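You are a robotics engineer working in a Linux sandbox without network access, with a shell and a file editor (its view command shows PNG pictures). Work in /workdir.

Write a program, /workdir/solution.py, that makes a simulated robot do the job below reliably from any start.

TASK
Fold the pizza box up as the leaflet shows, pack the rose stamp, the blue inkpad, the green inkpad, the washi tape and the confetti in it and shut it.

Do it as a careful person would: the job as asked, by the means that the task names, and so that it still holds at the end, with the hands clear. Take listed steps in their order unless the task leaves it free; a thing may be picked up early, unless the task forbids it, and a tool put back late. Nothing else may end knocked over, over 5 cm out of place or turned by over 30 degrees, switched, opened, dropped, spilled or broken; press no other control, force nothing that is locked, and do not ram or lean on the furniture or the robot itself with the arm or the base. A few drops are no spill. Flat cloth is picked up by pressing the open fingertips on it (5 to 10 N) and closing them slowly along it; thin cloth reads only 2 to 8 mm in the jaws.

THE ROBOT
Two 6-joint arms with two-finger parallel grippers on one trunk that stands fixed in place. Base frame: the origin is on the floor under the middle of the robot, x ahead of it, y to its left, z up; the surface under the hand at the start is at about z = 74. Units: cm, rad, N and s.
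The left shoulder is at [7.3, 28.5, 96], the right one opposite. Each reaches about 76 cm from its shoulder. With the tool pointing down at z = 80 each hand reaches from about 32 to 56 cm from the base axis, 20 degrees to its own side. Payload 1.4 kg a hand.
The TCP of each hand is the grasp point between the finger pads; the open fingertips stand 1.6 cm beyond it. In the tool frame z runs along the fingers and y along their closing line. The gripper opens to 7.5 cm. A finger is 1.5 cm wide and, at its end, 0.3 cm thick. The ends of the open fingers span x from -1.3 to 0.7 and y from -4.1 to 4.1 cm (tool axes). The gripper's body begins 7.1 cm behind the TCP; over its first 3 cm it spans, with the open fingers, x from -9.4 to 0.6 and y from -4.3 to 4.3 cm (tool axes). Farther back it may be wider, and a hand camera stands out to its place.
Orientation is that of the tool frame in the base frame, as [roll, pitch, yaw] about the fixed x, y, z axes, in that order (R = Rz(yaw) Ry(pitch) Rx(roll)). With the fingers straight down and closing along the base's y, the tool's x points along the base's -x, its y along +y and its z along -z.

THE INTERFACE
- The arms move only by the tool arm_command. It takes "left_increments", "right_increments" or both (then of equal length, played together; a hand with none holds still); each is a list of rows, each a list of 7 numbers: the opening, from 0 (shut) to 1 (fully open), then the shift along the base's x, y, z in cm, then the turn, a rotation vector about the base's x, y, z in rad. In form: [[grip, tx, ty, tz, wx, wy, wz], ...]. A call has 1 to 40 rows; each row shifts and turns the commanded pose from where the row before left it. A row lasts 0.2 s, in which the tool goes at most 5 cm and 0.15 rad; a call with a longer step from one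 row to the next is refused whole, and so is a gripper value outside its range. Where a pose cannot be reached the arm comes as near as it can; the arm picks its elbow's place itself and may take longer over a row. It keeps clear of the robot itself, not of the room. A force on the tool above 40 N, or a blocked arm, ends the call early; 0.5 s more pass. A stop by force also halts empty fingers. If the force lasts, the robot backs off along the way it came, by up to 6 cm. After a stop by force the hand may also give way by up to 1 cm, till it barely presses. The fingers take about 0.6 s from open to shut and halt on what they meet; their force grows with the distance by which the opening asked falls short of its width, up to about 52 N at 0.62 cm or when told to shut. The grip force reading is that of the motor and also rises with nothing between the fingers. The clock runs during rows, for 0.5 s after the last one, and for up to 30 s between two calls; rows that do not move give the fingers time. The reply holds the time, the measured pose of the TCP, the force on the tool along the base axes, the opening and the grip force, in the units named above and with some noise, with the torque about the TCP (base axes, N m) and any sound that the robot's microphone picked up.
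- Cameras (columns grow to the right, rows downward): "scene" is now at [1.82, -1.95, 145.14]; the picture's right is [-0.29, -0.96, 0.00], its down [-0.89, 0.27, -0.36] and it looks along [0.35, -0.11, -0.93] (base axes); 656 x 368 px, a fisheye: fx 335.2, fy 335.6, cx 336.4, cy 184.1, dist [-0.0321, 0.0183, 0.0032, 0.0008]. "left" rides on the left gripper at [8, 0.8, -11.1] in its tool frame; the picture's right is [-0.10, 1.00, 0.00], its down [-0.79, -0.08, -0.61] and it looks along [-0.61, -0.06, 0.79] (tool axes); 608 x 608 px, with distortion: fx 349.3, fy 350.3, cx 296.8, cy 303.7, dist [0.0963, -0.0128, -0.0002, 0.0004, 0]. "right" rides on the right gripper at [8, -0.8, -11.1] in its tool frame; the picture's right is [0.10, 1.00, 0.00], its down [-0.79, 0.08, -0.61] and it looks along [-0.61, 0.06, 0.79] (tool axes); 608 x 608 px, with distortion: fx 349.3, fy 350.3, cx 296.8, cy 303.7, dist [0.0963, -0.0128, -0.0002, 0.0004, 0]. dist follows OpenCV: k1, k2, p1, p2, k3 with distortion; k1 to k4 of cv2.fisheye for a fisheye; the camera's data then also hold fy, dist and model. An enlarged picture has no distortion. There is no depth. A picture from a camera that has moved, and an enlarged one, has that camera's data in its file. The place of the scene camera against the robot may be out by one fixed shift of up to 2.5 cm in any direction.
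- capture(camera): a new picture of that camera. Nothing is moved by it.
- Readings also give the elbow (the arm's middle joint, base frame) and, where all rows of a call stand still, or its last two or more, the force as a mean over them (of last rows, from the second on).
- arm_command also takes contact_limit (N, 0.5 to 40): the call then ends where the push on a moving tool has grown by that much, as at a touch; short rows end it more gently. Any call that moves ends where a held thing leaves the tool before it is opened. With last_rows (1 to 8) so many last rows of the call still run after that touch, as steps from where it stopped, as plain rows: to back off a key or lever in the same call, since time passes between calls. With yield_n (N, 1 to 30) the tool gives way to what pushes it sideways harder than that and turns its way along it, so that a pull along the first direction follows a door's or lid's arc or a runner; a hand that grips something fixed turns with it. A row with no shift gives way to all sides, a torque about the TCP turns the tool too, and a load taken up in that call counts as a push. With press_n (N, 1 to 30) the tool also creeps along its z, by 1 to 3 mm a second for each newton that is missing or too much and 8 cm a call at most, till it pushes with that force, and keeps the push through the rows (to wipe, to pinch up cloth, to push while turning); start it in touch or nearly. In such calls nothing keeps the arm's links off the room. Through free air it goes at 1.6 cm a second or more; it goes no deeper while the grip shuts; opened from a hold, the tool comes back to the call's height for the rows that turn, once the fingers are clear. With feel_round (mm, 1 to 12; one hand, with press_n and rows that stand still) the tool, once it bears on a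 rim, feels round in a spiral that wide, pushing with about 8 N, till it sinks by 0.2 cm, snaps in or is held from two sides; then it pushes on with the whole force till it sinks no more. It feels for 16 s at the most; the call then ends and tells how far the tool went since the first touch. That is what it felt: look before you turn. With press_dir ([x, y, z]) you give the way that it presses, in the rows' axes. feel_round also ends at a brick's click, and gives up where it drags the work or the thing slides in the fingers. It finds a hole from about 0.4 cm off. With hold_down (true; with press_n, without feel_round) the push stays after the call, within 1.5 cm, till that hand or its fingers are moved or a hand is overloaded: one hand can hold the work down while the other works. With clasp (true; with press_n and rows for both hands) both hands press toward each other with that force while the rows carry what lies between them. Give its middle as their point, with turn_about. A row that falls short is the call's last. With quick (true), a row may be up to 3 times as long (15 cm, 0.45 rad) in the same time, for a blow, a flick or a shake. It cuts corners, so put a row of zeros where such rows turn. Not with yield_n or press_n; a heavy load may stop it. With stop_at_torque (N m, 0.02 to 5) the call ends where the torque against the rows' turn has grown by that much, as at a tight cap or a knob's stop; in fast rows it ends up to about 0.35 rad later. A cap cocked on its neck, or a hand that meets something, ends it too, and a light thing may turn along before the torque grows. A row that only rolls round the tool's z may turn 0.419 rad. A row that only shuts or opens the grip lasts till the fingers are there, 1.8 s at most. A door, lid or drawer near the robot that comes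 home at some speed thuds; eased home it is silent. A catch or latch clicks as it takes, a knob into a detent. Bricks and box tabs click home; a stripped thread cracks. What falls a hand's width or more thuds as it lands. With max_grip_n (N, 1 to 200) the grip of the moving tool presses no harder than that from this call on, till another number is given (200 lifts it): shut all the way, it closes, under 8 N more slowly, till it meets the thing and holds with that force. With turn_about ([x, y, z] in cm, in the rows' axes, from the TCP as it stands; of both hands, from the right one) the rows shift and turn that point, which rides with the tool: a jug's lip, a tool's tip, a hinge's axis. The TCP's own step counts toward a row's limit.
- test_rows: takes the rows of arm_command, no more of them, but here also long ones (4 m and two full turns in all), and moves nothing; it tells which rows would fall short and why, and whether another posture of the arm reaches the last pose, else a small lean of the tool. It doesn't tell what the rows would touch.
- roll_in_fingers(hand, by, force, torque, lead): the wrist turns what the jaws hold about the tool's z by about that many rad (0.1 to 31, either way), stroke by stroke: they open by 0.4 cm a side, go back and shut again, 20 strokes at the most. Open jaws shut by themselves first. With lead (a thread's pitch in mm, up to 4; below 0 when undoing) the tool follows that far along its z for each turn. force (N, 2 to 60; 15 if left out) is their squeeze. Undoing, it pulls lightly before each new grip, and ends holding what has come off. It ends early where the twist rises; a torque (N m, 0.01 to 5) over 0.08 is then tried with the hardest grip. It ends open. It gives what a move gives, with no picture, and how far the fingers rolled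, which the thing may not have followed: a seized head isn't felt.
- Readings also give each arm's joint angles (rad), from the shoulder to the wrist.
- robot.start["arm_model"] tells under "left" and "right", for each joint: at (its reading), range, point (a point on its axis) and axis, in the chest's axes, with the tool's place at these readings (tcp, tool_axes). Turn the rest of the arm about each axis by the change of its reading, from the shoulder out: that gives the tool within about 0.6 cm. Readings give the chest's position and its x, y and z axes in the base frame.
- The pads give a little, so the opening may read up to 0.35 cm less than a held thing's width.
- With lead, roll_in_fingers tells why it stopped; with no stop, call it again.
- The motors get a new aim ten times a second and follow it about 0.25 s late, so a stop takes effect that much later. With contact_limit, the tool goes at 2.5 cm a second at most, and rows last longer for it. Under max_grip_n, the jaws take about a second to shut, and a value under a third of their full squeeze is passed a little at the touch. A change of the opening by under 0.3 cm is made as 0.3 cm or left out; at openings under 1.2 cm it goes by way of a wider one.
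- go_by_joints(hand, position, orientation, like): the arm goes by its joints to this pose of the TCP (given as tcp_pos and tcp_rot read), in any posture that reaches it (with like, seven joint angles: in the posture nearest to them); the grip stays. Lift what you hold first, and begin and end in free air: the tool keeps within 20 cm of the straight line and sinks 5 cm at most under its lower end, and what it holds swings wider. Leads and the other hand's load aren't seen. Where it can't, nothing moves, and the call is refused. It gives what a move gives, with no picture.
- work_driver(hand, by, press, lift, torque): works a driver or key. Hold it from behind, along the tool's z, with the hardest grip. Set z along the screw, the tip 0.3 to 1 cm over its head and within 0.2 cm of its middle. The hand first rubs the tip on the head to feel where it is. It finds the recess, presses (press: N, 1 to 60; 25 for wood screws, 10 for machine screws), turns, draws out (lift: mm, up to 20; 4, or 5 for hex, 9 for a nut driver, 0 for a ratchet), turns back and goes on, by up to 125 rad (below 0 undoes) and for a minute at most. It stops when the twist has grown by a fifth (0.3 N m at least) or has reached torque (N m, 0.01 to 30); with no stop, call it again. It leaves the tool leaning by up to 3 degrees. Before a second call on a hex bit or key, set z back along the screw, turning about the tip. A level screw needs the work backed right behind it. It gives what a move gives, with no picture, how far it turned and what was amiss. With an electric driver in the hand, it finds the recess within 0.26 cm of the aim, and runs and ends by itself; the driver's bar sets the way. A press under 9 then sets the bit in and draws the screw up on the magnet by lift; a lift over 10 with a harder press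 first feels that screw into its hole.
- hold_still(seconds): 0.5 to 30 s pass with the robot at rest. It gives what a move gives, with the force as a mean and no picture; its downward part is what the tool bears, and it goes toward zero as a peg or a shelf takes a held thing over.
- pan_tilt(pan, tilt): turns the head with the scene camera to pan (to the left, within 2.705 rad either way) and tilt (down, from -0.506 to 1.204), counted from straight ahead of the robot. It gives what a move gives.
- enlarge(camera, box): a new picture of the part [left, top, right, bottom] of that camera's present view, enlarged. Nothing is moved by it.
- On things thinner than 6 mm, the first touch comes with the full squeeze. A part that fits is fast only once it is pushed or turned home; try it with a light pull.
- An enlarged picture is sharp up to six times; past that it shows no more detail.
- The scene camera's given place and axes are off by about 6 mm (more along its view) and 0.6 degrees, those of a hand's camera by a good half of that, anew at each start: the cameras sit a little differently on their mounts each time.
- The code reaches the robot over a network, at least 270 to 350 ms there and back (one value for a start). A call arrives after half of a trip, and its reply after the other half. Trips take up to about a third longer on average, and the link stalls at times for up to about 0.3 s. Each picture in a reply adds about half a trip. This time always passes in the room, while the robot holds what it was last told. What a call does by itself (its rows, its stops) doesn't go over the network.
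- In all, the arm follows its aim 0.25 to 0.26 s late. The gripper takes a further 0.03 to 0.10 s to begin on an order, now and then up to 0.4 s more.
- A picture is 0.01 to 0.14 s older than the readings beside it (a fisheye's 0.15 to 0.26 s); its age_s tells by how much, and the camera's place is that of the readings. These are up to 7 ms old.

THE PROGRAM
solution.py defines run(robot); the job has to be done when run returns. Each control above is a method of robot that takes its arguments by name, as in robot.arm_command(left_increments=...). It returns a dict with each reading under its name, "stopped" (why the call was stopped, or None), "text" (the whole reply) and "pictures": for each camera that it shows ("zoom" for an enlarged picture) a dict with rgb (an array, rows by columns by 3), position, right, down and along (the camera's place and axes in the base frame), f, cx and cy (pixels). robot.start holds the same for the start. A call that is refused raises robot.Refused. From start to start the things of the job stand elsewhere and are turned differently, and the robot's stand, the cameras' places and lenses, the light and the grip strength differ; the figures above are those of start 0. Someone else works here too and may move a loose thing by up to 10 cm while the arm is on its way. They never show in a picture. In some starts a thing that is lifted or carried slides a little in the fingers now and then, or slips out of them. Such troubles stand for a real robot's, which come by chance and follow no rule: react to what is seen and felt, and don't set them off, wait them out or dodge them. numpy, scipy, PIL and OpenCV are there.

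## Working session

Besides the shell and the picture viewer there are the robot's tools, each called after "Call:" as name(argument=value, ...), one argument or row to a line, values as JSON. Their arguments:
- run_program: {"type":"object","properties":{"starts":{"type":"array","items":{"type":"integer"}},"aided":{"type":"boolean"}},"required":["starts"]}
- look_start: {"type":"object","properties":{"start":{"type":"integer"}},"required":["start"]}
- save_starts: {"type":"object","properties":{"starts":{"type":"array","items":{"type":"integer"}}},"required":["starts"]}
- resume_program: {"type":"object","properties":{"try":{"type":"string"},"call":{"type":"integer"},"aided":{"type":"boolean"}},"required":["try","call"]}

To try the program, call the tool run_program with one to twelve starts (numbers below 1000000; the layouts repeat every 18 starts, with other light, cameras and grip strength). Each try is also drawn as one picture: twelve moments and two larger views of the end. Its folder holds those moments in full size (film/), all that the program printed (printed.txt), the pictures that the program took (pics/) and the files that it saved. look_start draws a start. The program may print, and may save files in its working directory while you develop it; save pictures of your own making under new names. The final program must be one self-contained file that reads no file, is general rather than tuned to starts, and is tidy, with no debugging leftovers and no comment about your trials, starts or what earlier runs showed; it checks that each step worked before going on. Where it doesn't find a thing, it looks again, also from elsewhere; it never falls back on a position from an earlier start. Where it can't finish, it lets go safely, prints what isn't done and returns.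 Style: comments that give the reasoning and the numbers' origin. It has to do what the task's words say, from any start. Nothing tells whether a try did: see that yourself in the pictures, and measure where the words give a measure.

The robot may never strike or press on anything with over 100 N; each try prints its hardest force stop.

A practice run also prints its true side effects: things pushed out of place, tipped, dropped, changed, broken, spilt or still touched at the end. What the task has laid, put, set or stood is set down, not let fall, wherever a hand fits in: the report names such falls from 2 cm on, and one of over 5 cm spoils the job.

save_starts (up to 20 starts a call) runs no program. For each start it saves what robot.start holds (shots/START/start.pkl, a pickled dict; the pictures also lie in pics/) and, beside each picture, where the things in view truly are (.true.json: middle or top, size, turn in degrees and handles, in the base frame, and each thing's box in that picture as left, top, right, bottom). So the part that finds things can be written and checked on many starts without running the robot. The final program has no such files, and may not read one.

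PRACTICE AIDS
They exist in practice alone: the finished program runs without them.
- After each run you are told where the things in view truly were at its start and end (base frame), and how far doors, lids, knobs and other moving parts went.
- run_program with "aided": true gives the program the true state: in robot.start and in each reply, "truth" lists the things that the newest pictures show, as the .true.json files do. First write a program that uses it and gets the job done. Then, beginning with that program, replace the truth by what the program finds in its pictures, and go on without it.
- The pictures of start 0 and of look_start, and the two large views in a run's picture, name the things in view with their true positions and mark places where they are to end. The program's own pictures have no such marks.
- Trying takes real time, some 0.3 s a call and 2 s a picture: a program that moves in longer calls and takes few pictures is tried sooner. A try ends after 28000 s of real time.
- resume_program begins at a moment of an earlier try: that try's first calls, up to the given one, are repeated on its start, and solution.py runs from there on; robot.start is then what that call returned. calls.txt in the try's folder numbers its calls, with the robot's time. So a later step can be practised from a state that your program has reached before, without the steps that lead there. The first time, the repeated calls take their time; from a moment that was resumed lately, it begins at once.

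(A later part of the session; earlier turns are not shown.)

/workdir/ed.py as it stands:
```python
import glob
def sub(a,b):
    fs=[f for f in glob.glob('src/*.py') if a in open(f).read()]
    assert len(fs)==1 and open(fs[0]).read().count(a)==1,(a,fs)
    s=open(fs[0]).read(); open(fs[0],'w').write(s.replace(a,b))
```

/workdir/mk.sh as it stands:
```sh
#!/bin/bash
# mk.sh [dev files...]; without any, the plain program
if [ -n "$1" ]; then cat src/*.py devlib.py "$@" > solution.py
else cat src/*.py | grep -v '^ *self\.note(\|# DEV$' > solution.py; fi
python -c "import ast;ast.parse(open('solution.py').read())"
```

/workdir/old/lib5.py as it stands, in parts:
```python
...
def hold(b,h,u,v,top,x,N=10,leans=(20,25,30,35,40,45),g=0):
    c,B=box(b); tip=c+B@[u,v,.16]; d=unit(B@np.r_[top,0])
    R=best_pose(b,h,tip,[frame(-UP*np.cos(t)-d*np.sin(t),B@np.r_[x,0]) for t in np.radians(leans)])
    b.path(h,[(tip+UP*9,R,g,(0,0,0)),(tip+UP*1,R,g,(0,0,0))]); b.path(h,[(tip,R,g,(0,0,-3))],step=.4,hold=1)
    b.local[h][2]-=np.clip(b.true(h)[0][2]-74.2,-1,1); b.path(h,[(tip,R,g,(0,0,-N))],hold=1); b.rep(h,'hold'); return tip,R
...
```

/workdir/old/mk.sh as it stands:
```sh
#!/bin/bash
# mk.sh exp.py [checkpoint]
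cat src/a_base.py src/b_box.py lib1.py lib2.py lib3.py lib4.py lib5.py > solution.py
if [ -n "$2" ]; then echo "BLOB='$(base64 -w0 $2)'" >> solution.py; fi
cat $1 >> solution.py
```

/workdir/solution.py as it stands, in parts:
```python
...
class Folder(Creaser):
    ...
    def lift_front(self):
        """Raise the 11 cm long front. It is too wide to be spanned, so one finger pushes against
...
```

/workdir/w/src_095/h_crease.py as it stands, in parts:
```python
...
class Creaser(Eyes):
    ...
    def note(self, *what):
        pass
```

```bash
cd /workdir && ls runs/103_start118 && head -c 1500 runs/103_start118/calls.txt; echo; cat runs/103_start118/printed.txt | tail -20; sed -n 1,92p src/i_tray.py
```

```text
calls.txt
film
film.png
pics
printed.txt
solution.py
1 3.5 s arm_command
2 4.9 s pan_tilt
3 6.2 s hold_still
4 6.5 s capture
5 7.5 s enlarge
6 8.1 s capture
7 10.7 s arm_command
8 11.0 s capture
9 14.1 s arm_command
10 14.4 s capture
11 19.5 s arm_command
12 19.8 s capture
13 24.4 s arm_command
14 31.1 s arm_command
15 31.4 s capture
16 34.4 s arm_command
17 34.7 s capture
18 39.0 s arm_command
19 39.3 s capture
20 46.2 s arm_command
21 47.3 s arm_command
22 48.6 s pan_tilt
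23 49.9 s hold_still
24 50.2 s capture
25 50.9 s enlarge
26 51.4 s capture
27 56.4 s arm_command
28 56.7 s capture
29 58.4 s arm_command
30 60.6 s arm_command
31 61.8 s arm_command
32 68.9 s arm_command
33 71.9 s arm_command
34 74.0 s arm_command
35 78.6 s arm_command
36 79.0 s enlarge
37 84.4 s arm_command
38 84.8 s capture
39 87.9 s arm_command
40 90.8 s arm_command
41 92.8 s arm_command
42 94.2 s arm_command
43 95.5 s arm_command
44 100.2 s arm_command
45 100.5 s enlarge
46 106.2 s arm_command
47 106.5 s capture
48 109.5 s arm_command
49 112.3 s arm_command
50 114.3 s arm_command
51 115.8 s arm_command
52 117.2 s arm_command
53 121.9 s arm_command
54 122.2 s enlarge
55 127.8 s arm_command
56 128.1 s capture
57 130.6 s arm_command
58 133.4 s arm_command
59 136.7 s arm_command
60 139.1 s arm_command
61 140.5 s arm_command
62 141.8 s arm_command
63 146.5 s arm_command
64 146.8 s enlarge
65 152.0 s arm_command
66 152.3 s capture
67 155.5 s arm_command
68 157.4 s arm_command
69 159.4 s arm_command
70 160.8 s arm_command
71 162.1 s arm_command
72 166.8 s arm_co
the box is folded, packed and shut
# ---------------------------------------------------------------- ears and front wall

class Folder(Creaser):
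    """Turns the ears in and rolls the front wall over them. One hand pins the light box down meanwhile."""

    def pin(self, hand, spots, headings, force, others):
        """Press the shut fingers on one of these spots (u, v) of the flat card. The hand leans
        toward one of these headings (degrees from +u), clear of the other hand in its poses."""
        def pose(spot, heading, lean, roll):
            away = turn((self.belief.place[2] + math.radians(heading)) * UP)[:, 0]
            R = axes(-cos(lean) * UP - sin(lean) * away, turn(math.radians(roll) * UP) @ away)
            return Pose(in_box(self.belief.place, *spot, CARD + 0.4 * sin(lean)), R, 0.0, -force * UP)

        options = [(spot, heading, lean, roll) for lean in (25, 33, 41) for spot in spots for heading in headings
                   for roll in (90, -90, 45, -45, 0)]
        card = self.belief.shape().points()
        walls = card[card[:, 2] > TABLE + 2]
        option = self.choose(hand, options, lambda o: [raised(pose(*o), 7), pose(*o)], walls, 0.22, others)
        self.note("pin", option, LAST_EASE[0])
        self.hover(hand, lambda: raised(pose(*option), 7))
        self.land(hand, pose(*option))
        return pose(*option)

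    def turn_ear(self, name, top):
        """Pinch an ear from above and roll the wrist, which folds it nearly flat onto its side wall."""
        su, sv = (-1 if name[-1] == "L" else 1), (-1 if name[-2] == "F" else 1)
        start = max(self.belief.angle(name), 0)

        def pose(angle, side, gap=0.0, ahead=0.0):
            def run(angle):
                return turn(self.belief.place[2] * UP) @ (-su * sin(angle), sv * cos(angle), 0)

            # 1.4 cm of the fingers hold it; their slanted side needs more room at the crease.
            tip = in_box(self.belief.place, su * 8.13, sv * 6.78, 3.7) + (4.3 + 0.3 * side) * run(angle)
            return Pose(tip, axes(-UP, side * run(angle + ahead)), gap)

        def strokes(side, ahead):
            return [pose(start, side, 6, ahead)] + [pose(angle, side) for angle in np.linspace(start + ahead, top, 6)]

        # Where the wrist's range is short, the jaws come down already turned a little.
        side, ahead = self.choose("left", [(s, a) for a in (0, 12, 24) for s in (-1, 1)], lambda o: strokes(*o))
        self.note("ear", name, side, ahead, LAST_EASE[0])
        spots = [(0, -15)] if sv > 0 else [(-6 * su, -16.5), (-3 * su, -16.5)]
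        headings = (-90, -110, -70) if sv > 0 else (-73, -55, -90) if su < 0 else (-143, -160, -125)
        way = strokes(side, ahead)
        pinned = self.pin("right", spots, headings, 12, [raised(way[0], 6), *way, raised(pose(90, side, 3.5), 7)])
        self.hover("left", lambda: raised(pose(start, side, 6, ahead), 6))
        start = max(self.belief.angle(name), 0)
        self.move("left", raised(pose(start, side, 6, ahead), 3), pose(start, side, 6, ahead), step=2)
        self.move("left", pose(start + ahead, side), hold=2)
        self.belief.expect(name, start, 10)
        self.note("pinch ear", self.posture["left"].gap, self.pose("left").tip - pose(start + ahead, side).tip)
        if not 0.07 < self.grip("left", 0, 40) < 0.7:
            raise Trouble("the jaws missed the ear")
        self.note("pinched ear", self.posture["left"].gap)
        self.belief.expect(name, 90, 15)
        self.move("left", *[pose(angle, side)._replace(moment=su * sv * (10 + angle / 8) * UP)
                            for angle in np.linspace(start + ahead + 10, top, 9)], hold=1)
        self.note("rolled")
        self.move("left", *[pose(angle, side) for angle in np.linspace(top - 10, 90, 4)])
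        self.move("left", pose(90, side, 3.5), hold=2)
        self.move("left", raised(pose(90, side, 3.5), 7))
        self.belief.expect(name, 89, 6)
        self.belief.loosen(0.5, 2)
        self.park("left")
        self.take_off("right", pinned)

    def fold_ear(self, name):
        """Folded to 168 degrees, an ear springs back to about a right angle. Where the robot has kept its
        arms apart, the box is moved to the left, for each cm there gives them 0.4 cm more room."""
        for tries in tries_until(lambda: self.belief.angle(name) > 78, 8, f"the {name} doesn't stay in"):
            try:
                self.settle(40, 15 + 2 * self.shy)
                self.turn_ear(name, 168 + min(tries, 2))
            except Trouble as trouble:
                self.recover(trouble)
            self.inspect()

    @staticmethod
    def on_front(wall, roll, far):
        """In the front's section: a point this far along the outer face of the inner wall, when the
        front wall is up by one angle and the two creases of its top have rolled by another."""
        return along_panels((5.17, wall), (0.58, roll / 2), (far, roll / 2), off=-CARD / 2)

    def front_style(self, strokes):
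        """The right hand's lean for some strokes at the front, and its poses in them."""
        style = self.choose("right", [(1, lean) for lean in (0, 10, 20, 28, 35)],
                            lambda style: strokes(Section(self.belief.place, "front", *style)), enough=0.2)
        self.note("front", style, LAST_EASE[0])
        return style, strokes(Section(self.belief.place, "front", *style))

    def lift_front(self):
```

```bash
cd /workdir && cat src/e_arms.py
```

```text
# ---------------------------------------------------------------- moving the arms

# Where the middle of the fingers' ends is to be, with the force (N) and moment (N cm) to give there.
Pose = namedtuple("Pose", "tip R gap force moment", defaults=(np.zeros(3), np.zeros(3)))
Posture = namedtuple("Posture", "q gap")

# The robot's own platform ends 16 cm ahead, 12 to 15 cm over the table; the arms stand on it.
BODY = np.vstack([corners((8, 12, 16), np.arange(-42, 43, 2), (86, 89)),
                  corners((6, 11), (-35, -30, -25, 25, 30, 35), (92, 96, 100))])
NOTHING = np.array([[0.0, 0.0, -100.0]])  # a point that is in no hand's way


def raised(pose, height):
    """The same pose, higher up and with no push."""
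    return Pose(pose.tip + height * UP, pose.R, pose.gap)


def other(hand):
    return HANDS[1 - HANDS.index(hand)]


def first_good(options, rating, enough):
    """The first option that rates well enough, or else the first that rates about as well as any."""
    tried = []
    for option in options:
        tried.append((rating(option), option))
        if tried[-1][0] > enough:
            break
    best = max(rate for rate, _ in tried)
    LAST_EASE[0] = best  # DEV
    return next(option for rate, option in tried if rate >= best - 0.025)


class Arms:
    """Moves the hands to true poses. The joints are springs, so a push is asked for by aiming past it."""

    STIFFNESS = np.array([80.0, 80.0, 80.0, 10.0, 10.0, 10.0])  # N m a rad, from pressing on the table
    FRICTION = np.array([2.3, 6.0, 3.5, 4.0, 4.0, 4.5]) * 1e-3  # rad that each joint trails its aim

    def __init__(self, robot):
        self.robot = robot
        self.chains = {hand: Chain(robot.start, hand) for hand in HANDS}
        self.belief = Belief(self.chains)
        self.clutter = np.empty((0, 3))  # points on the leaflet, the tray and all else on the table
        self.heard = ""
        self.carrying = False
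        self.astray = set()  # hands whose commanded pose the robot has set anew
        self.shy = 0.0  # cm more to keep from the robot itself, once it has cut a move short
        self.posture = {}
        self.read(robot.start)
        self.gap = {hand: min(OPEN, self.posture[hand].gap) for hand in HANDS}
        self.bias = {hand: np.zeros(6) for hand in HANDS}
        self.aim, self.sent, self.slip = {}, {}, {}
        self.start_over(HANDS)

    def read(self, reply):
        self.reply = reply
        for hand in HANDS:
            R = Rotation.from_euler("xyz", reply[hand + "_tcp_rot"]).as_matrix()
            q = self.chains[hand].inverse(np.array(reply[hand + "_tcp_pos"]) + TIP * R[:, 2], R)
            self.posture[hand] = Posture(q, reply[hand + "_finger_gap"])
        self.heard += "".join(line for line in reply["text"].splitlines() if line.startswith("heard"))

    def start_over(self, hands):
        """At the start and where a move is cut short, the commanded pose is about the measured one."""
        self.astray.update(hands)
        for hand in hands:
            self.aim[hand] = self.sent[hand] = self.posture[hand].q
            self.slip[hand] = np.zeros(6)

    def catch_up(self, hand):
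        """Rows count from the commanded pose, which can't be read; after a stop under load it may be
        centimetres from the one reckoned here. But at rest in free air a joint trails it by under 0.03 rad."""
        def trailing():
            return np.abs(self.sent[hand] - self.posture[hand].q).max() > 0.03

        if trailing():  # it may merely be still on its way
            self.read(self.robot.hold_still(seconds=0.5))
        if hand in self.astray or trailing():
            q = self.posture[hand].q
            self.note("RESYNC", hand, 1000 * (self.sent[hand] - q), 1000 * self.bias[hand], hand in self.astray)
            self.astray.discard(hand)
            self.aim[hand], self.sent[hand] = q, q + self.slip[hand] * self.FRICTION + self.bias[hand]

    def pose(self, hand):
        tip, R, _, _ = self.belief.arm(hand, self.posture[hand].q)
        return Pose(tip, R, self.gap[hand])

    def trim(self, hand):
        """With the hand at rest in free air, take out part of its lag; the rest is friction, which comes and goes."""
        self.catch_up(hand)
        self.bias[hand] = self.bias[hand] + 0.3 * (self.aim[hand] - self.posture[hand].q)

    def joints(self, hand, pose):
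        """The joint angles to aim at for a true pose and push."""
        chain = self.chains[hand]
        true = chain.inverse(pose.tip, pose.R)
        q = true - self.belief.joint_error(hand, true - self.belief.joint_error(hand, true))
        _, _, points, dirs = chain.forward(true)
        torque = (np.cross(dirs, pose.tip - points) @ pose.force + dirs @ pose.moment) / 100
        return q + torque * (1 / self.STIFFNESS + Belief.SAG)

    def ease(self, hand, poses, avoid=NOTHING):
        """How comfortably the hand takes all these poses: the least room (rad) in a joint's range, by
        its reading or its true angle, with 10 cm of space round the hand counting as one rad."""
        chain, least = self.chains[hand], np.inf
        for pose in poses:
            # The robot keeps the pose that is aimed at clear of itself, and takes the camera and
            # the forearm for about 6 cm in radius.
            q = self.joints(hand, pose)
            tip, R, joints, _ = chain.forward(q)
            own = min(clearance(tip, R, pose.gap, BODY) - 1, distance(tip + R @ (9, 0, -13.5), BODY) - 6,
                      distance(np.linspace(joints[2], joints[3], 8), avoid) - 6)
            near = self.clutter[np.abs(self.clutter - pose.tip).max(1) < 20]
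            bulk = pose.tip + np.vstack(hand_parts(pose.gap)[2:]) @ pose.R.T
            space = min(own - self.shy, clearance(*pose[:3], np.vstack([near, avoid])), bulk[:, 2].min() - TABLE)
            least = min(least, chain.room(q), chain.room(q + self.belief.joint_error(hand, q)), space / 10)
            if least < -0.3:
                break
        return least

    def would_meet(self, hand, pose, others, spare):
        """Whether the robot would stop the other hand short of its poses, were they so many cm nearer, while
        this one is in a pose. It keeps the elbows and wrists much farther apart than their size, so it is asked."""
        nearer = np.array([0, spare, 0]) * (1 if hand == "left" else -1)
        goals = {hand: [pose] * len(others), other(hand): [goal._replace(tip=goal.tip + nearer) for goal in others]}
        rows = {}
        for arm, poses in goals.items():
            first, *rest = [self.nearest(arm, goal) for goal in poses]
            qs = [*np.linspace(self.sent[arm], first, 6), *rest]
            rows[arm + "_increments"] = [[1.0, *self.increment(arm, *pair)] for pair in zip(qs, qs[1:])]
        text = self.robot.test_rows(**rows)["text"]
        if "other arm" in text: self.note("meet", hand, spare, text[:100])  # DEV
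        return "other arm" in text

    def choose(self, hand, options, poses_for, avoid=NOTHING, enough=0.1, others=()):
        """The first option whose poses the hand takes with ease, and whose last one leaves the other hand
        room for its own. Both arms' errors add up in that room, so 15 cm of it count as one rad."""
        avoid = np.vstack([avoid, *(hand_points(*pose[:3]) for pose in others)])

        def rating(option):
            poses = poses_for(option)
            ease = min(self.ease(hand, poses, avoid), enough + 0.03)
            while others and ease > 0 and self.would_meet(hand, poses[-1], others, 15 * ease):
                ease -= 0.05
            return ease

        return first_good(options, rating, enough)

    def between(self, hand, q0, q1, step):
        """Postures from q0 to q1 that keep a row to this many cm and under the 0.15 rad allowed."""
        count = 1
        while True:
            qs = q0 + (q1 - q0) * np.linspace(0, 1, count + 1)[:, None]
            poses = [self.chains[hand].forward(q)[:2] for q in qs]
            worst = max(max(np.linalg.norm(b[0] - a[0]) / step, np.linalg.norm(turn_of(b[1] @ a[1].T)) / 0.125)
                        for a, b in zip(poses, poses[1:]))
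            if worst <= 1:
                return qs[1:]
            count = max(count + 1, int(count * worst))

    def nearest(self, hand, pose):
        """The joint angles to aim at for a pose. Where the shoulder, elbow or wrist would pass
        its range, the hand leans about its tip, which so keeps its place."""
        chain, q = self.chains[hand], self.joints(hand, pose)
        low, high, axis = chain.low + 0.03, chain.high - 0.03, chain.forward(q)[3][1]
        for lean in sorted(np.arange(-25, 26) * 0.02, key=abs):
            leaned = self.joints(hand, pose._replace(R=turn(lean * axis) @ pose.R))
            if ((low <= leaned) & (leaned <= high))[1:4].all():
                return np.clip(leaned, low, high)
        return np.clip(q, low, high)

    def track(self, hand, poses, step, beyond=0.25):
        """Postures, one a row, through these poses, which may lie so many rad beyond a joint's range."""
        track = [Posture(self.aim[hand], self.gap[hand])]
        for pose in poses:
            if self.chains[hand].room(self.joints(hand, pose)) < -beyond:
                raise Trouble(f"the {hand} hand can't reach {np.round(pose.tip, 1)}")
            qs = self.between(hand, track[-1].q, self.nearest(hand, pose), step)
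            track += map(Posture, qs, np.linspace(track[-1].gap, pose.gap, len(qs) + 1)[1:])
        return track[1:]

    def increment(self, hand, q0, q1):
        """The TCP's shift and turn from one posture to another, as six numbers."""
        (tip0, R0, _, _), (tip, R, _, _) = map(self.chains[hand].forward, (q0, q1))
        return np.r_[tip - tip0 - TIP * (R[:, 2] - R0[:, 2]), turn_of(R @ R0.T)].tolist()

    def row(self, hand, posture):
        """The row that takes a hand on to a posture. Each joint is aimed ahead by its friction."""
        chain = self.chains[hand]
        self.slip[hand] = np.clip(self.slip[hand] + (posture.q - self.aim[hand]) / 0.005, -1, 1)
        q = np.clip(posture.q + self.slip[hand] * self.FRICTION + self.bias[hand], chain.low + 0.01, chain.high - 0.01)
        while True:
            step = self.increment(hand, self.sent[hand], q)
            if np.linalg.norm(step[:3]) < 4.95 and np.linalg.norm(step[3:]) < 0.149:
                break
            q = q + 0.1 * (self.sent[hand] - q)  # too long after a new trim or a stop; the next row catches up
        self.aim[hand], self.sent[hand], self.gap[hand] = posture.q, q, posture.gap
        return [float(np.clip(posture.gap / OPEN, 0, 1)), *step]

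    def play(self, tracks, hold=0, squeeze=None):
        """Run one track a hand, then stand for some rows.

        Card that slides along both pads makes the robot stop as if it had lost a load. Unless
        a hand does carry something, both go on from there."""
        count, done = max(map(len, tracks.values())) + hold, 0
        options = {} if squeeze is None else {"max_grip_n": squeeze}
        while done < count:
            batch = range(done, min(done + 40, count))
            rows = {hand + "_increments": [self.row(hand, track[min(i, len(track) - 1)]) for i in batch]
                    for hand, track in tracks.items()}
            try:
                self.read(self.robot.arm_command(**rows, **options))
            except self.robot.Refused as refusal:
                self.start_over(tracks)
                raise Trouble(str(refusal))
            done, stop = batch.stop, self.reply["stopped"]
            if stop:
                tracks = {hand: tracks.get(hand, [Posture(self.aim[hand], self.gap[hand])]) for hand in HANDS}
                self.start_over(HANDS)
                slid = re.search(r"row (\d+).*held thing left", stop)
                if self.carrying or not slid:
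                    raise Trouble(stop)
                done, count = batch.start + int(slid[1]) - 1, count + 1
            elif "out of reach" in self.reply["text"]:
                self.start_over(tracks)
                self.shy = min(self.shy + 1, 3)
                raise Trouble("a pose is out of reach")

    def move(self, hand, *poses, step=4.0, hold=0, squeeze=None, beyond=0.25):
        self.play({hand: self.track(hand, poses, step, beyond)}, hold, squeeze)

    def grip(self, hand, gap, squeeze, hold=4):
        """Work the jaws alone; they take about a second under a set squeeze."""
        self.play({hand: [Posture(self.aim[hand], gap)]}, hold, squeeze)
        return self.posture[hand].gap

    def route(self, hand, goal, things):
        """A track to a pose that keeps clear of these points, the table, the body and the other hand.

        It is the straight one in the joints if that will do, else one that rises or draws back
        first and comes down or in at the end. Nearness at either end can't be helped."""
        self.catch_up(hand)
        here = self.pose(hand)
        partner = self.pose(other(hand))
        points = np.vstack([things, BODY, hand_points(*partner[:3])])

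        def space(tip, R, gap):
            return min(clearance(tip, R, gap, points), hand_points(tip, R, gap)[:, 2].min() - TABLE)

        def ways(pose):
            return [[]] + [[Pose(pose.tip + length * way, pose.R, pose.gap)] for length in (4, 8, 13)
                           for way in (UP, -pose.R[:, 2])]

        ends = [(pose.tip, space(*pose[:3])) for pose in (here, goal)]
        vias = [a + b for a in ways(here) for b in ways(goal)]
        vias.sort(key=lambda via: sum(np.linalg.norm(b.tip - a.tip) for a, b in zip([here] + via, via + [goal])))
        home = self.lookout(hand, here.gap)
        vias += [a + [home] + b for a in ways(here)[3:] for b in ways(goal)[3:]]
        best = -np.inf, None
        for via in vias:
            if via and self.ease(hand, via) < 0:
                continue
            track = self.track(hand, via + [goal], 4.2)
            margin = np.inf
            for q, gap in track:
                tip, R, _, _ = self.belief.arm(hand, q)
                wanted = min(2.0, *(near - 0.3 + 0.15 * np.linalg.norm(tip - end) for end, near in ends))
                margin = min(margin, space(tip, R, gap) - wanted)
                if margin < best[0]:
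                    break
            best = max(best, (margin, track), key=lambda pair: pair[0])
            if margin >= 0:
                break
        if best[0] < -0.5: self.note("ROUTE", hand, best[0], [near for _, near in ends])  # DEV
        return best[1]

    @staticmethod
    def lookout(hand, gap):
        """A pose high up in front of the arm, from which everything else can be reached."""
        s = 1 if hand == "left" else -1
        return Pose(np.array([34.0, 26.0 * s, 99.0]), axes((0.35, 0, -1), (-1, 0, 0)), gap)

    @staticmethod
    def parking(hand):
        """A pose out to the side, where the arm hides nothing of the work from the head's camera."""
        s = 1 if hand == "left" else -1
        return Pose(np.array([24.0, 50.0 * s, 98.0]), axes((0.15, 0.15 * s, -1), (-0.7, -0.7 * s, 0)), OPEN)
```

```bash
cd /workdir && python - <<'E'
from ed import sub
sub('''    def lift_front(self):
        """Raise the 11 cm long front. It is too wide to be spanned, so one finger pushes against
        its cut edge and lifts that by friction. A first short lift leaves the edge off the table,
        where the pad takes a better hold."""''','''    def lift_front(self, firmer):
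        """Raise the 11 cm long front. It is too wide to be spanned, so one finger pushes against
        its cut edge, by some factor firmer than is usually enough, and lifts that by friction.
        A first short lift leaves the edge off the table, where the pad takes a better hold."""''')
sub('''outer=(x, max(z, 0.05)), on_outer=(push, 0))''','''outer=(x, max(z, 0.05)), on_outer=(firmer * push, 0))''')
sub('''        for tries in range(10):
            self.note("front is"''','''        for tries in range(16):
            self.note("front is"''')
sub('''self.lift_front()''','''self.lift_front(1 + 0.15 * min(tries, 4))''')
E
./mk.sh && python unused.py | grep -v spacing; awk 'length>120' solution.py; wc -l solution.py; cp solution.py w/final_108.py; rm -rf w/src_108; cp -r src w/src_108; grep -n "lift_front" solution.py
```

```text
DEV 0
note( 0
LAST 0
trial 0
earlier 0
truth 0
2441 solution.py
1680:    def lift_front(self, firmer):
1828:                    self.lift_front(1 + 0.15 * min(tries, 4))
```

Call:
run_program(
  starts=[121,122,123,124,125,126,136,137,128,131,132,133],
)

```text
start 121: the program ran to its end; ended at 1407 s after 750 calls; force stops 1, the hardest at 50 N; side effects: none; picture: runs/108_start121/film.png
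truly, at the start (base frame, cm): pizza box middle [52.3, 22.9, 74.1], turned -2.0 degrees; rose stamp middle [45.7, -13.6, 75.4], turned 23.0 degrees; pizza box inside top [52.3, 23.1, 74.2], turned -2.0 degrees; blue inkpad middle [43.3, -6.8, 75.3], turned 14.0 degrees; green inkpad middle [50.2, -4.6, 75.3], turned 21.0 degrees; washi tape middle [52.5, -11.4, 75.3], turned 18.0 degrees; confetti middle [51.2, -19.4, 75.4], turned 18.0 degrees; pizza box left front ear middle [41.3, 13.6, 74.1], turned to -0.0 degrees (shut 90.0, open 0.0); pizza box left side middle [41.6, 23.3, 74.1], turned to -0.0 degrees (shut 90.0, open 0.0); pizza box left back ear middle [42.0, 32.9, 74.1], turned to 0.0 degrees (shut 90.0, open 0.0); pizza box front wall middle [52.0, 13.3, 74.1], turned to -0.0 degrees (shut 90.0, open 0.0); pizza box wall top middle [51.9, 10.4, 74.1], turned to -0.0 degrees (shut 90.0, open 0.0); pizza box inner wall middle [51.8, 7.6, 74.1], turned to -0.0 degrees (shut 90.0, open 0.0); pizza box back wall middle [52.7, 32.6, 74.1], turned to -0.0 degrees (shut 90.0, open 0.0); pizza box left lid wing middle [43.3, 42.5, 74.1], turned to 0.0 degrees (shut 90.0, open 0.0); pizza box right front ear middle [62.6, 12.9, 74.1], turned to -0.0 degrees (shut 90.0, open 0.0)
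truly, at the end (base frame, cm): pizza box middle [38.4, 3.7, 74.1], turned 8.0 degrees
truly, parts that move: pizza box left front ear turns from 90 (shut) to 0 (open) degrees: -0 at the start, -9.2 to 167.2 on the way, 89.6 at the end; pizza box left side turns from 90 (shut) to 0 (open) degrees: -0 at the start, -0 to 140.4 on the way, 89.5 at the end; pizza box left back ear turns from 90 (shut) to 0 (open) degrees: 0 at the start, -9.1 to 166.6 on the way, 89.5 at the end; pizza box front wall turns from 90 (shut) to 0 (open) degrees: -0 at the start, -1.7 to 90.5 on the way, 89.5 at the end; pizza box wall top turns from 90 (shut) to 0 (open) degrees: -0 at the start, -0.3 to 98.4 on the way, 83.9 at the end; pizza box inner wall turns from 90 (shut) to 0 (open) degrees: -0 at the start, -0.1 to 109.6 on the way, 95.3 at the end; pizza box back wall turns from 90 (shut) to 0 (open) degrees: -0 at the start, -1.3 to 90.5 on the way, 87.7 at the end; pizza box left lid wing turns from 90 (shut) to 0 (open) degrees: 0 at the start, 0 to 165.8 on the way, 89.9 at the end
trying again: stopped in row 8 (left hand): the force on the tool passed its limit at 50 N (the readings are from after the stop); the commanded pose is now the measured one
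trying again: stopped in row 4 (right hand): the held thing left the tool; the commanded pose is now the measured one
trying again: stopped in row 4 (right hand): the held thing left the tool; the commanded pose is now the measured one
the box is folded, packed and shut

start 122: the program ran to its end; ended at 1495 s after 749 calls; force stops 6, the hardest at 40 N; side effects: none; picture: runs/108_start122/film.png
truly, at the start (base frame, cm): pizza box middle [32.3, 19.2, 74.1], turned -8.0 degrees; rose stamp middle [38.6, -7.1, 75.4], turned -108.0 degrees; pizza box inside top [32.4, 19.4, 74.2], turned -8.0 degrees; blue inkpad middle [45.4, -9.7, 75.3], turned -117.0 degrees; green inkpad middle [42.5, -16.3, 75.3], turned -109.0 degrees; washi tape middle [35.9, -13.6, 75.3], turned -113.0 degrees; confetti middle [30.7, -7.4, 75.4], turned -113.0 degrees; gift goods tray middle [37.3, -10.2, 74.6], turned -113.0 degrees; pizza box front wall middle [30.9, 9.7, 74.1], turned to -0.0 degrees (shut 90.0, open 0.0); pizza box wall top middle [30.5, 6.8, 74.1], turned to -0.0 degrees (shut 90.0, open 0.0); pizza box left side middle [21.7, 20.8, 74.1], turned to -0.0 degrees (shut 90.0, open 0.0); pizza box left front ear middle [20.4, 11.2, 74.1], turned to -0.0 degrees (shut 90.0, open 0.0); pizza box inner wall middle [30.1, 4.0, 74.1], turned to -0.0 degrees (shut 90.0, open 0.0); pizza box right side middle [42.9, 17.7, 74.1], turned to -0.0 degrees (shut 90.0, open 0.0); pizza box right front ear middle [41.5, 8.1, 74.1], turned to -0.0 degrees (shut 90.0, open 0.0); pizza box back wall middle [33.7, 28.8, 74.1], turned to -0.0 degrees (shut 90.0, open 0.0)
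truly, at the end (base frame, cm): pizza box middle [38.1, 5.7, 74.1], turned -8.0 degrees; rose stamp middle [37.7, 8.9, 75.2], turned -98.0 degrees; pizza box inside top [38.1, 5.9, 74.2], turned -8.0 degrees; washi tape middle [38.7, 2.8, 75.1], turned -87.0 degrees; confetti middle [43.0, 6.2, 75.2], turned -27.0 degrees; folded cream t-shirt middle [51.2, -40.5, 77.1], turned -89.0 degrees; folded cream t-shirt middle [51.5, -40.1, 75.0], turned -91.0 degrees; pizza box left back ear middle [33.7, 13.2, 76.7], turned to 89.5 degrees (shut 90.0, open 0.0); pizza box back wall middle [39.0, 12.8, 76.7], turned to 87.7 degrees (shut 90.0, open 0.0)
truly, parts that move: pizza box front wall turns from 90 (shut) to 0 (open) degrees: -0 at the start, -2.9 to 90.5 on the way, 89.5 at the end; pizza box wall top turns from 90 (shut) to 0 (open) degrees: -0 at the start, -0.4 to 99.1 on the way, 85.6 at the end; pizza box left side turns from 90 (shut) to 0 (open) degrees: -0 at the start, -0 to 140.7 on the way, 89.9 at the end; pizza box left front ear turns from 90 (shut) to 0 (open) degrees: -0 at the start, -9.8 to 167.3 on the way, 89.6 at the end; pizza box inner wall turns from 90 (shut) to 0 (open) degrees: -0 at the start, -0.1 to 108.8 on the way, 93.6 at the end; pizza box right side turns from 90 (shut) to 0 (open) degrees: -0 at the start, -0 to 143 on the way, 89.6 at the end; pizza box right front ear turns from 90 (shut) to 0 (open) degrees: -0 at the start, -9.7 to 163.9 on the way, 89.6 at the end; pizza box back wall turns from 90 (shut) to 0 (open) degrees: -0 at the start, -1.1 to 90.5 on the way, 87.7 at the end
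trying again: stopped in row 8 (left hand): the force on the tool passed its limit at 40 N (the readings are from after the stop); the commanded pose is now the measured one
trying again: stopped in row 8 (left hand): the force on the tool passed its limit at 40 N (the readings are from after the stop); the commanded pose is now the measured one
trying again: stopped in row 8 (left hand): the force on the tool passed its limit at 40 N (the readings are from after the stop); the commanded pose is now the measured one
trying again: stopped in row 8 (left hand): the force on the tool passed its limit at 40 N (the readings are from after the stop); the commanded pose is now the measured one
trying again: stopped in row 8 (left hand): the force on the tool passed its limit at 40 N (the readings are from after the stop); the commanded pose is now the measured one
trying again: stopped in row 8 (left hand): the force on the tool passed its limit at 40 N (the readings are from after the stop); the commanded pose is now the measured one
the box is folded, packed and shut

start 123: the program ran to its end; ended at 1327 s after 680 calls; force stops 0; side effects: none; picture: runs/108_start123/film.png
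truly, at the start (base frame, cm): pizza box middle [33.7, 20.4, 74.1], turned -15.0 degrees; rose stamp middle [32.6, -13.9, 75.4], turned 26.0 degrees; pizza box inside top [33.7, 20.6, 74.2], turned -15.0 degrees; blue inkpad middle [29.9, -7.2, 75.3], turned 17.0 degrees; green inkpad middle [36.6, -4.6, 75.3], turned 25.0 degrees; washi tape middle [39.3, -11.3, 75.3], turned 21.0 degrees; confetti middle [38.4, -19.4, 75.4], turned 21.0 degrees; gift goods tray middle [35.8, -12.7, 74.6], turned 21.0 degrees; pizza box front wall middle [31.2, 11.1, 74.1], turned to -0.0 degrees (shut 90.0, open 0.0); pizza box wall top middle [30.5, 8.3, 74.1], turned to -0.0 degrees (shut 90.0, open 0.0); pizza box inner wall middle [29.7, 5.6, 74.1], turned to -0.0 degrees (shut 90.0, open 0.0); pizza box left front ear middle [20.9, 13.8, 74.1], turned to -0.0 degrees (shut 90.0, open 0.0); pizza box left side middle [23.3, 23.2, 74.1], turned to -0.0 degrees (shut 90.0, open 0.0); pizza box right front ear middle [41.5, 8.3, 74.1], turned to -0.0 degrees (shut 90.0, open 0.0); pizza box right side middle [44.0, 17.7, 74.1], turned to -0.0 degrees (shut 90.0, open 0.0); pizza box back wall middle [36.1, 29.8, 74.1], turned to -0.0 degrees (shut 90.0, open 0.0)
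truly, at the end (base frame, cm): pizza box middle [37.8, 7.8, 74.1], turned 0.0 degrees; rose stamp middle [37.4, 11.2, 75.2], turned 90.0 degrees; blue inkpad middle [33.0, 10.5, 75.2], turned 90.0 degrees; green inkpad middle [32.7, 5.0, 75.2], turned 90.0 degrees; washi tape middle [38.7, 5.4, 75.1], turned -75.0 degrees; folded cream t-shirt middle [51.2, -40.5, 77.1], turned -89.0 degrees; folded cream t-shirt middle [51.5, -40.1, 75.0], turned -91.0 degrees; pizza box left back ear middle [32.5, 14.6, 76.7], turned to 89.5 degrees (shut 90.0, open 0.0); pizza box back wall middle [37.8, 15.0, 76.7], turned to 87.8 degrees (shut 90.0, open 0.0)
truly, parts that move: pizza box front wall turns from 90 (shut) to 0 (open) degrees: -0 at the start, -3.4 to 90.5 on the way, 89.5 at the end; pizza box wall top turns from 90 (shut) to 0 (open) degrees: -0 at the start, -0.3 to 97.6 on the way, 84.8 at the end; pizza box inner wall turns from 90 (shut) to 0 (open) degrees: -0 at the start, -0 to 103.5 on the way, 94.3 at the end; pizza box left front ear turns from 90 (shut) to 0 (open) degrees: -0 at the start, -10.4 to 167.7 on the way, 89.6 at the end; pizza box left side turns from 90 (shut) to 0 (open) degrees: -0 at the start, -0 to 141 on the way, 89.7 at the end; pizza box right front ear turns from 90 (shut) to 0 (open) degrees: -0 at the start, -8.5 to 164.4 on the way, 89.6 at the end; pizza box right side turns from 90 (shut) to 0 (open) degrees: -0 at the start, -0 to 140.1 on the way, 89.7 at the end; pizza box back wall turns from 90 (shut) to 0 (open) degrees: -0 at the start, -1.2 to 90.5 on the way, 87.8 at the end
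trying again: the jaws missed the washi tape
trying again: stopped in row 7 (left hand): the held thing left the tool; the commanded pose is now the measured one
the box is folded, packed and shut

start 124: the program ran to its end; ended at 1360 s after 687 calls; force stops 1, the hardest at 40 N; side effects: none; picture: runs/108_start124/film.png
truly, at the start (base frame, cm): pizza box middle [42.8, 14.5, 74.1], turned 0.0 degrees; rose stamp middle [49.5, -10.6, 75.4], turned -85.0 degrees; pizza box inside top [42.8, 14.6, 74.2], turned 0.0 degrees; blue inkpad middle [56.7, -10.4, 75.3], turned -94.0 degrees; green inkpad middle [56.7, -17.6, 75.3], turned -86.0 degrees; washi tape middle [49.5, -17.7, 75.3], turned -90.0 degrees; confetti middle [42.3, -14.0, 75.4], turned -90.0 degrees; pizza box left front ear middle [32.2, 4.8, 74.1], turned to -0.0 degrees (shut 90.0, open 0.0); pizza box left side middle [32.1, 14.5, 74.1], turned to -0.0 degrees (shut 90.0, open 0.0); pizza box front wall middle [42.8, 4.8, 74.1], turned to -0.0 degrees (shut 90.0, open 0.0); pizza box wall top middle [42.8, 2.0, 74.1], turned to -0.0 degrees (shut 90.0, open 0.0); pizza box left back ear middle [32.2, 24.1, 74.1], turned to 0.0 degrees (shut 90.0, open 0.0); pizza box inner wall middle [42.8, -0.8, 74.1], turned to -0.0 degrees (shut 90.0, open 0.0); gift goods tray middle [49.5, -14.0, 74.6], turned -90.0 degrees; pizza box back wall middle [42.8, 24.1, 74.1], turned to -0.0 degrees (shut 90.0, open 0.0); pizza box right front ear middle [53.5, 4.8, 74.1], turned to -0.0 degrees (shut 90.0, open 0.0)
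truly, at the end (base frame, cm): pizza box middle [38.1, 5.1, 74.1], turned -1.0 degrees; blue inkpad middle [32.8, 3.1, 75.2], turned -1.0 degrees; folded cream t-shirt middle [61.2, -45.5, 77.1], turned -89.0 degrees
truly, parts that move: pizza box left front ear turns from 90 (shut) to 0 (open) degrees: -0 at the start, -9.7 to 167.3 on the way, 89.6 at the end; pizza box left side turns from 90 (shut) to 0 (open) degrees: -0 at the start, -0 to 140.7 on the way, 89.3 at the end; pizza box front wall turns from 90 (shut) to 0 (open) degrees: -0 at the start, -2.6 to 90.5 on the way, 89.5 at the end; pizza box wall top turns from 90 (shut) to 0 (open) degrees: -0 at the start, -0.3 to 96 on the way, 83.8 at the end; pizza box left back ear turns from 90 (shut) to 0 (open) degrees: 0 at the start, -9.7 to 167.3 on the way, 89.5 at the end; pizza box inner wall turns from 90 (shut) to 0 (open) degrees: -0 at the start, -0.1 to 109.8 on the way, 95.4 at the end; pizza box back wall turns from 90 (shut) to 0 (open) degrees: -0 at the start, -1 to 90.5 on the way, 87.7 at the end; pizza box right front ear turns from 90 (shut) to 0 (open) degrees: -0 at the start, -7.8 to 163.3 on the way, 89.6 at the end
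trying again: stopped in row 8 (left hand): the force on the tool passed its limit at 40 N (the readings are from after the stop); the commanded pose is now the measured one
the box is folded, packed and shut

start 125: the program ran to its end; ended at 1380 s after 691 calls; force stops 5, the hardest at 40 N; side effects: none; picture: runs/108_start125/film.png
truly, at the start (base frame, cm): pizza box middle [33.4, 18.1, 74.1], turned -10.0 degrees; rose stamp middle [30.9, -12.0, 75.4], turned -16.0 degrees; pizza box inside top [33.4, 18.2, 74.2], turned -10.0 degrees; blue inkpad middle [33.2, -5.2, 75.3], turned -24.0 degrees; green inkpad middle [40.0, -7.8, 75.3], turned -17.0 degrees; washi tape middle [37.5, -14.5, 75.3], turned -21.0 degrees; confetti middle [31.5, -20.0, 75.4], turned -21.0 degrees; pizza box wall top middle [31.2, 5.8, 74.1], turned to -0.0 degrees (shut 90.0, open 0.0); gift goods tray middle [34.1, -13.2, 74.6], turned -21.0 degrees; pizza box front wall middle [31.7, 8.6, 74.1], turned to -0.0 degrees (shut 90.0, open 0.0); pizza box inner wall middle [30.7, 3.0, 74.1], turned to -0.0 degrees (shut 90.0, open 0.0); pizza box left front ear middle [21.1, 10.4, 74.1], turned to -0.0 degrees (shut 90.0, open 0.0); pizza box left side middle [22.8, 20.0, 74.1], turned to -0.0 degrees (shut 90.0, open 0.0); pizza box right front ear middle [42.2, 6.7, 74.1], turned to -0.0 degrees (shut 90.0, open 0.0); pizza box right side middle [43.9, 16.2, 74.1], turned to -0.0 degrees (shut 90.0, open 0.0); pizza box back wall middle [35.0, 27.6, 74.1], turned to -0.0 degrees (shut 90.0, open 0.0)
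truly, at the end (base frame, cm): pizza box middle [39.3, 4.5, 74.1], turned -9.0 degrees; rose stamp middle [39.6, 7.4, 75.2], turned -9.0 degrees; blue inkpad middle [34.9, 7.7, 75.2], turned -8.0 degrees; green inkpad middle [34.2, 2.8, 75.2], turned -100.0 degrees; washi tape middle [39.4, 1.9, 75.1], turned 3.0 degrees; folded cream t-shirt middle [51.2, -40.5, 77.1], turned -89.0 degrees; folded cream t-shirt middle [51.5, -40.1, 75.0], turned -91.0 degrees; gift goods tray middle [33.6, -14.4, 74.6], turned -17.0 degrees
truly, parts that move: pizza box wall top turns from 90 (shut) to 0 (open) degrees: -0 at the start, -0.3 to 97.8 on the way, 84.1 at the end; pizza box front wall turns from 90 (shut) to 0 (open) degrees: -0 at the start, -1.3 to 90.5 on the way, 89.5 at the end; pizza box inner wall turns from 90 (shut) to 0 (open) degrees: -0 at the start, -0.1 to 104.9 on the way, 95.1 at the end; pizza box left front ear turns from 90 (shut) to 0 (open) degrees: -0 at the start, -8.7 to 166.7 on the way, 89.6 at the end; pizza box left side turns from 90 (shut) to 0 (open) degrees: -0 at the start, -0 to 140.1 on the way, 89.9 at the end; pizza box right front ear turns from 90 (shut) to 0 (open) degrees: -0 at the start, -7.2 to 166.3 on the way, 89.6 at the end; pizza box right side turns from 90 (shut) to 0 (open) degrees: -0 at the start, -0 to 139.5 on the way, 89.6 at the end; pizza box back wall turns from 90 (shut) to 0 (open) degrees: -0 at the start, -1.2 to 90.5 on the way, 87.7 at the end
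trying again: stopped in row 8 (left hand): the force on the tool passed its limit at 40 N (the readings are from after the stop); the commanded pose is now the measured one
trying again: stopped in row 8 (left hand): the force on the tool passed its limit at 40 N (the readings are from after the stop); the commanded pose is now the measured one
trying again: stopped in row 8 (left hand): the force on the tool passed its limit at 40 N (the readings are from after the stop); the commanded pose is now the measured one
trying again: stopped in row 8 (left hand): the force on the tool passed its limit at 40 N (the readings are from after the stop); the commanded pose is now the measured one
trying again: stopped in row 8 (left hand): the force on the tool passed its limit at 40 N (the readings are from after the stop); the commanded pose is now the measured one
the box is folded, packed and shut

start 126: the program ran to its end; ended at 1250 s after 667 calls; force stops 0; side effects: none; picture: runs/108_start126/film.png
truly, at the start (base frame, cm): pizza box middle [31.7, 3.2, 74.1], turned -16.0 degrees; rose stamp middle [39.5, -20.6, 75.4], turned -85.0 degrees; pizza box inside top [31.8, 3.3, 74.2], turned -16.0 degrees; blue inkpad middle [46.7, -20.4, 75.3], turned -94.0 degrees; green inkpad middle [46.7, -27.6, 75.3], turned -86.0 degrees; washi tape middle [39.5, -27.7, 75.3], turned -90.0 degrees; confetti middle [32.3, -24.0, 75.4], turned -90.0 degrees; pizza box front wall middle [29.0, -6.1, 74.1], turned to -0.0 degrees (shut 90.0, open 0.0); pizza box wall top middle [28.2, -8.8, 74.1], turned to -0.0 degrees (shut 90.0, open 0.0); pizza box left front ear middle [18.8, -3.1, 74.1], turned to -0.0 degrees (shut 90.0, open 0.0); pizza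 box left side middle [21.4, 6.2, 74.1], turned to -0.0 degrees (shut 90.0, open 0.0); pizza box inner wall middle [27.5, -11.5, 74.1], turned to -0.0 degrees (shut 90.0, open 0.0); gift goods tray middle [39.5, -24.0, 74.6], turned -90.0 degrees; pizza box right front ear middle [39.3, -9.1, 74.1], turned to -0.0 degrees (shut 90.0, open 0.0); pizza box right side middle [42.0, 0.2, 74.1], turned to -0.0 degrees (shut 90.0, open 0.0); pizza box back wall middle [34.4, 12.4, 74.1], turned to -0.0 degrees (shut 90.0, open 0.0)
truly, at the end (base frame, cm): pizza box middle [38.2, 4.9, 74.1], turned -3.0 degrees; folded cream t-shirt middle [51.2, -55.5, 77.1], turned -89.0 degrees; folded cream t-shirt middle [51.5, -55.1, 75.0], turned -91.0 degrees; gift goods tray middle [39.5, -24.0, 74.6], turned -90.0 degrees
truly, parts that move: pizza box front wall turns from 90 (shut) to 0 (open) degrees: -0 at the start, -2.7 to 90.5 on the way, 89.5 at the end; pizza box wall top turns from 90 (shut) to 0 (open) degrees: -0 at the start, -0.4 to 96.6 on the way, 83.9 at the end; pizza box left front ear turns from 90 (shut) to 0 (open) degrees: -0 at the start, -9.7 to 168.1 on the way, 89.6 at the end; pizza box left side turns from 90 (shut) to 0 (open) degrees: -0 at the start, -0 to 140.6 on the way, 89.3 at the end; pizza box inner wall turns from 90 (shut) to 0 (open) degrees: -0 at the start, -0 to 107.1 on the way, 95.3 at the end; pizza box right front ear turns from 90 (shut) to 0 (open) degrees: -0 at the start, -7.9 to 164.6 on the way, 89.6 at the end; pizza box right side turns from 90 (shut) to 0 (open) degrees: -0 at the start, -0 to 139.8 on the way, 90.3 at the end; pizza box back wall turns from 90 (shut) to 0 (open) degrees: -0 at the start, -0.9 to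 90.5 on the way, 87.7 at the end
the box is folded, packed and shut

start 136: the program ran to its end; ended at 1278 s after 644 calls; force stops 0; side effects: none; picture: runs/108_start136/film.png
truly, at the start (base frame, cm): pizza box middle [42.7, 29.2, 74.1], turned 10.0 degrees; rose stamp middle [39.7, -5.5, 75.4], turned 89.0 degrees; pizza box inside top [42.7, 29.3, 74.2], turned 10.0 degrees; blue inkpad middle [32.5, -4.9, 75.3], turned 81.0 degrees; green inkpad middle [33.2, 2.2, 75.3], turned 88.0 degrees; washi tape middle [40.4, 1.6, 75.3], turned 84.0 degrees; confetti middle [47.2, -2.8, 75.4], turned 84.0 degrees; pizza box left side middle [32.2, 27.3, 74.1], turned to -0.0 degrees (shut 90.0, open 0.0); pizza box left front ear middle [34.0, 17.7, 74.1], turned to -0.0 degrees (shut 90.0, open 0.0); pizza box front wall middle [44.5, 19.7, 74.1], turned to -0.0 degrees (shut 90.0, open 0.0); gift goods tray middle [40.0, -2.1, 74.6], turned 84.0 degrees; pizza box wall top middle [45.0, 16.9, 74.1], turned to -0.0 degrees (shut 90.0, open 0.0); pizza box left back ear middle [30.5, 36.7, 74.1], turned to 0.0 degrees (shut 90.0, open 0.0); pizza box inner wall middle [45.5, 14.1, 74.1], turned to -0.0 degrees (shut 90.0, open 0.0); pizza box back wall middle [41.0, 38.7, 74.1], turned to -0.0 degrees (shut 90.0, open 0.0); pizza box right side middle [53.3, 31.1, 74.1], turned to -0.0 degrees (shut 90.0, open 0.0)
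truly, at the end (base frame, cm): pizza box middle [38.1, 14.6, 74.1], turned -3.0 degrees; rose stamp middle [37.4, 18.0, 75.2], turned 88.0 degrees; pizza box inside top [38.1, 14.8, 74.2], turned -3.0 degrees; green inkpad middle [33.3, 12.5, 75.2], turned 178.0 degrees; washi tape middle [38.8, 12.2, 75.1], turned -68.0 degrees; confetti middle [42.8, 15.8, 75.2], turned 112.0 degrees; pizza box left back ear middle [33.1, 21.6, 76.7], turned to 89.5 degrees (shut 90.0, open 0.0); pizza box back wall middle [38.4, 21.8, 76.7], turned to 87.8 degrees (shut 90.0, open 0.0); folded cream t-shirt middle [56.2, -35.5, 77.1], turned -89.0 degrees; pizza box right back ear middle [43.7, 21.2, 76.7], turned to 89.5 degrees (shut 90.0, open 0.0); pizza box left lid wing middle [30.3, 15.2, 77.3], turned to 88.1 degrees (shut 90.0, open 0.0); pizza box left side middle [30.0, 15.0, 76.7], turned to 89.6 degrees (shut 90.0, open 0.0); pizza box lid middle [38.1, 15.2, 79.2], turned to 92.5 degrees (shut 90.0, open 0.0); folded cream t-shirt middle [56.5, -35.1, 75.0], turned -91.0 degrees
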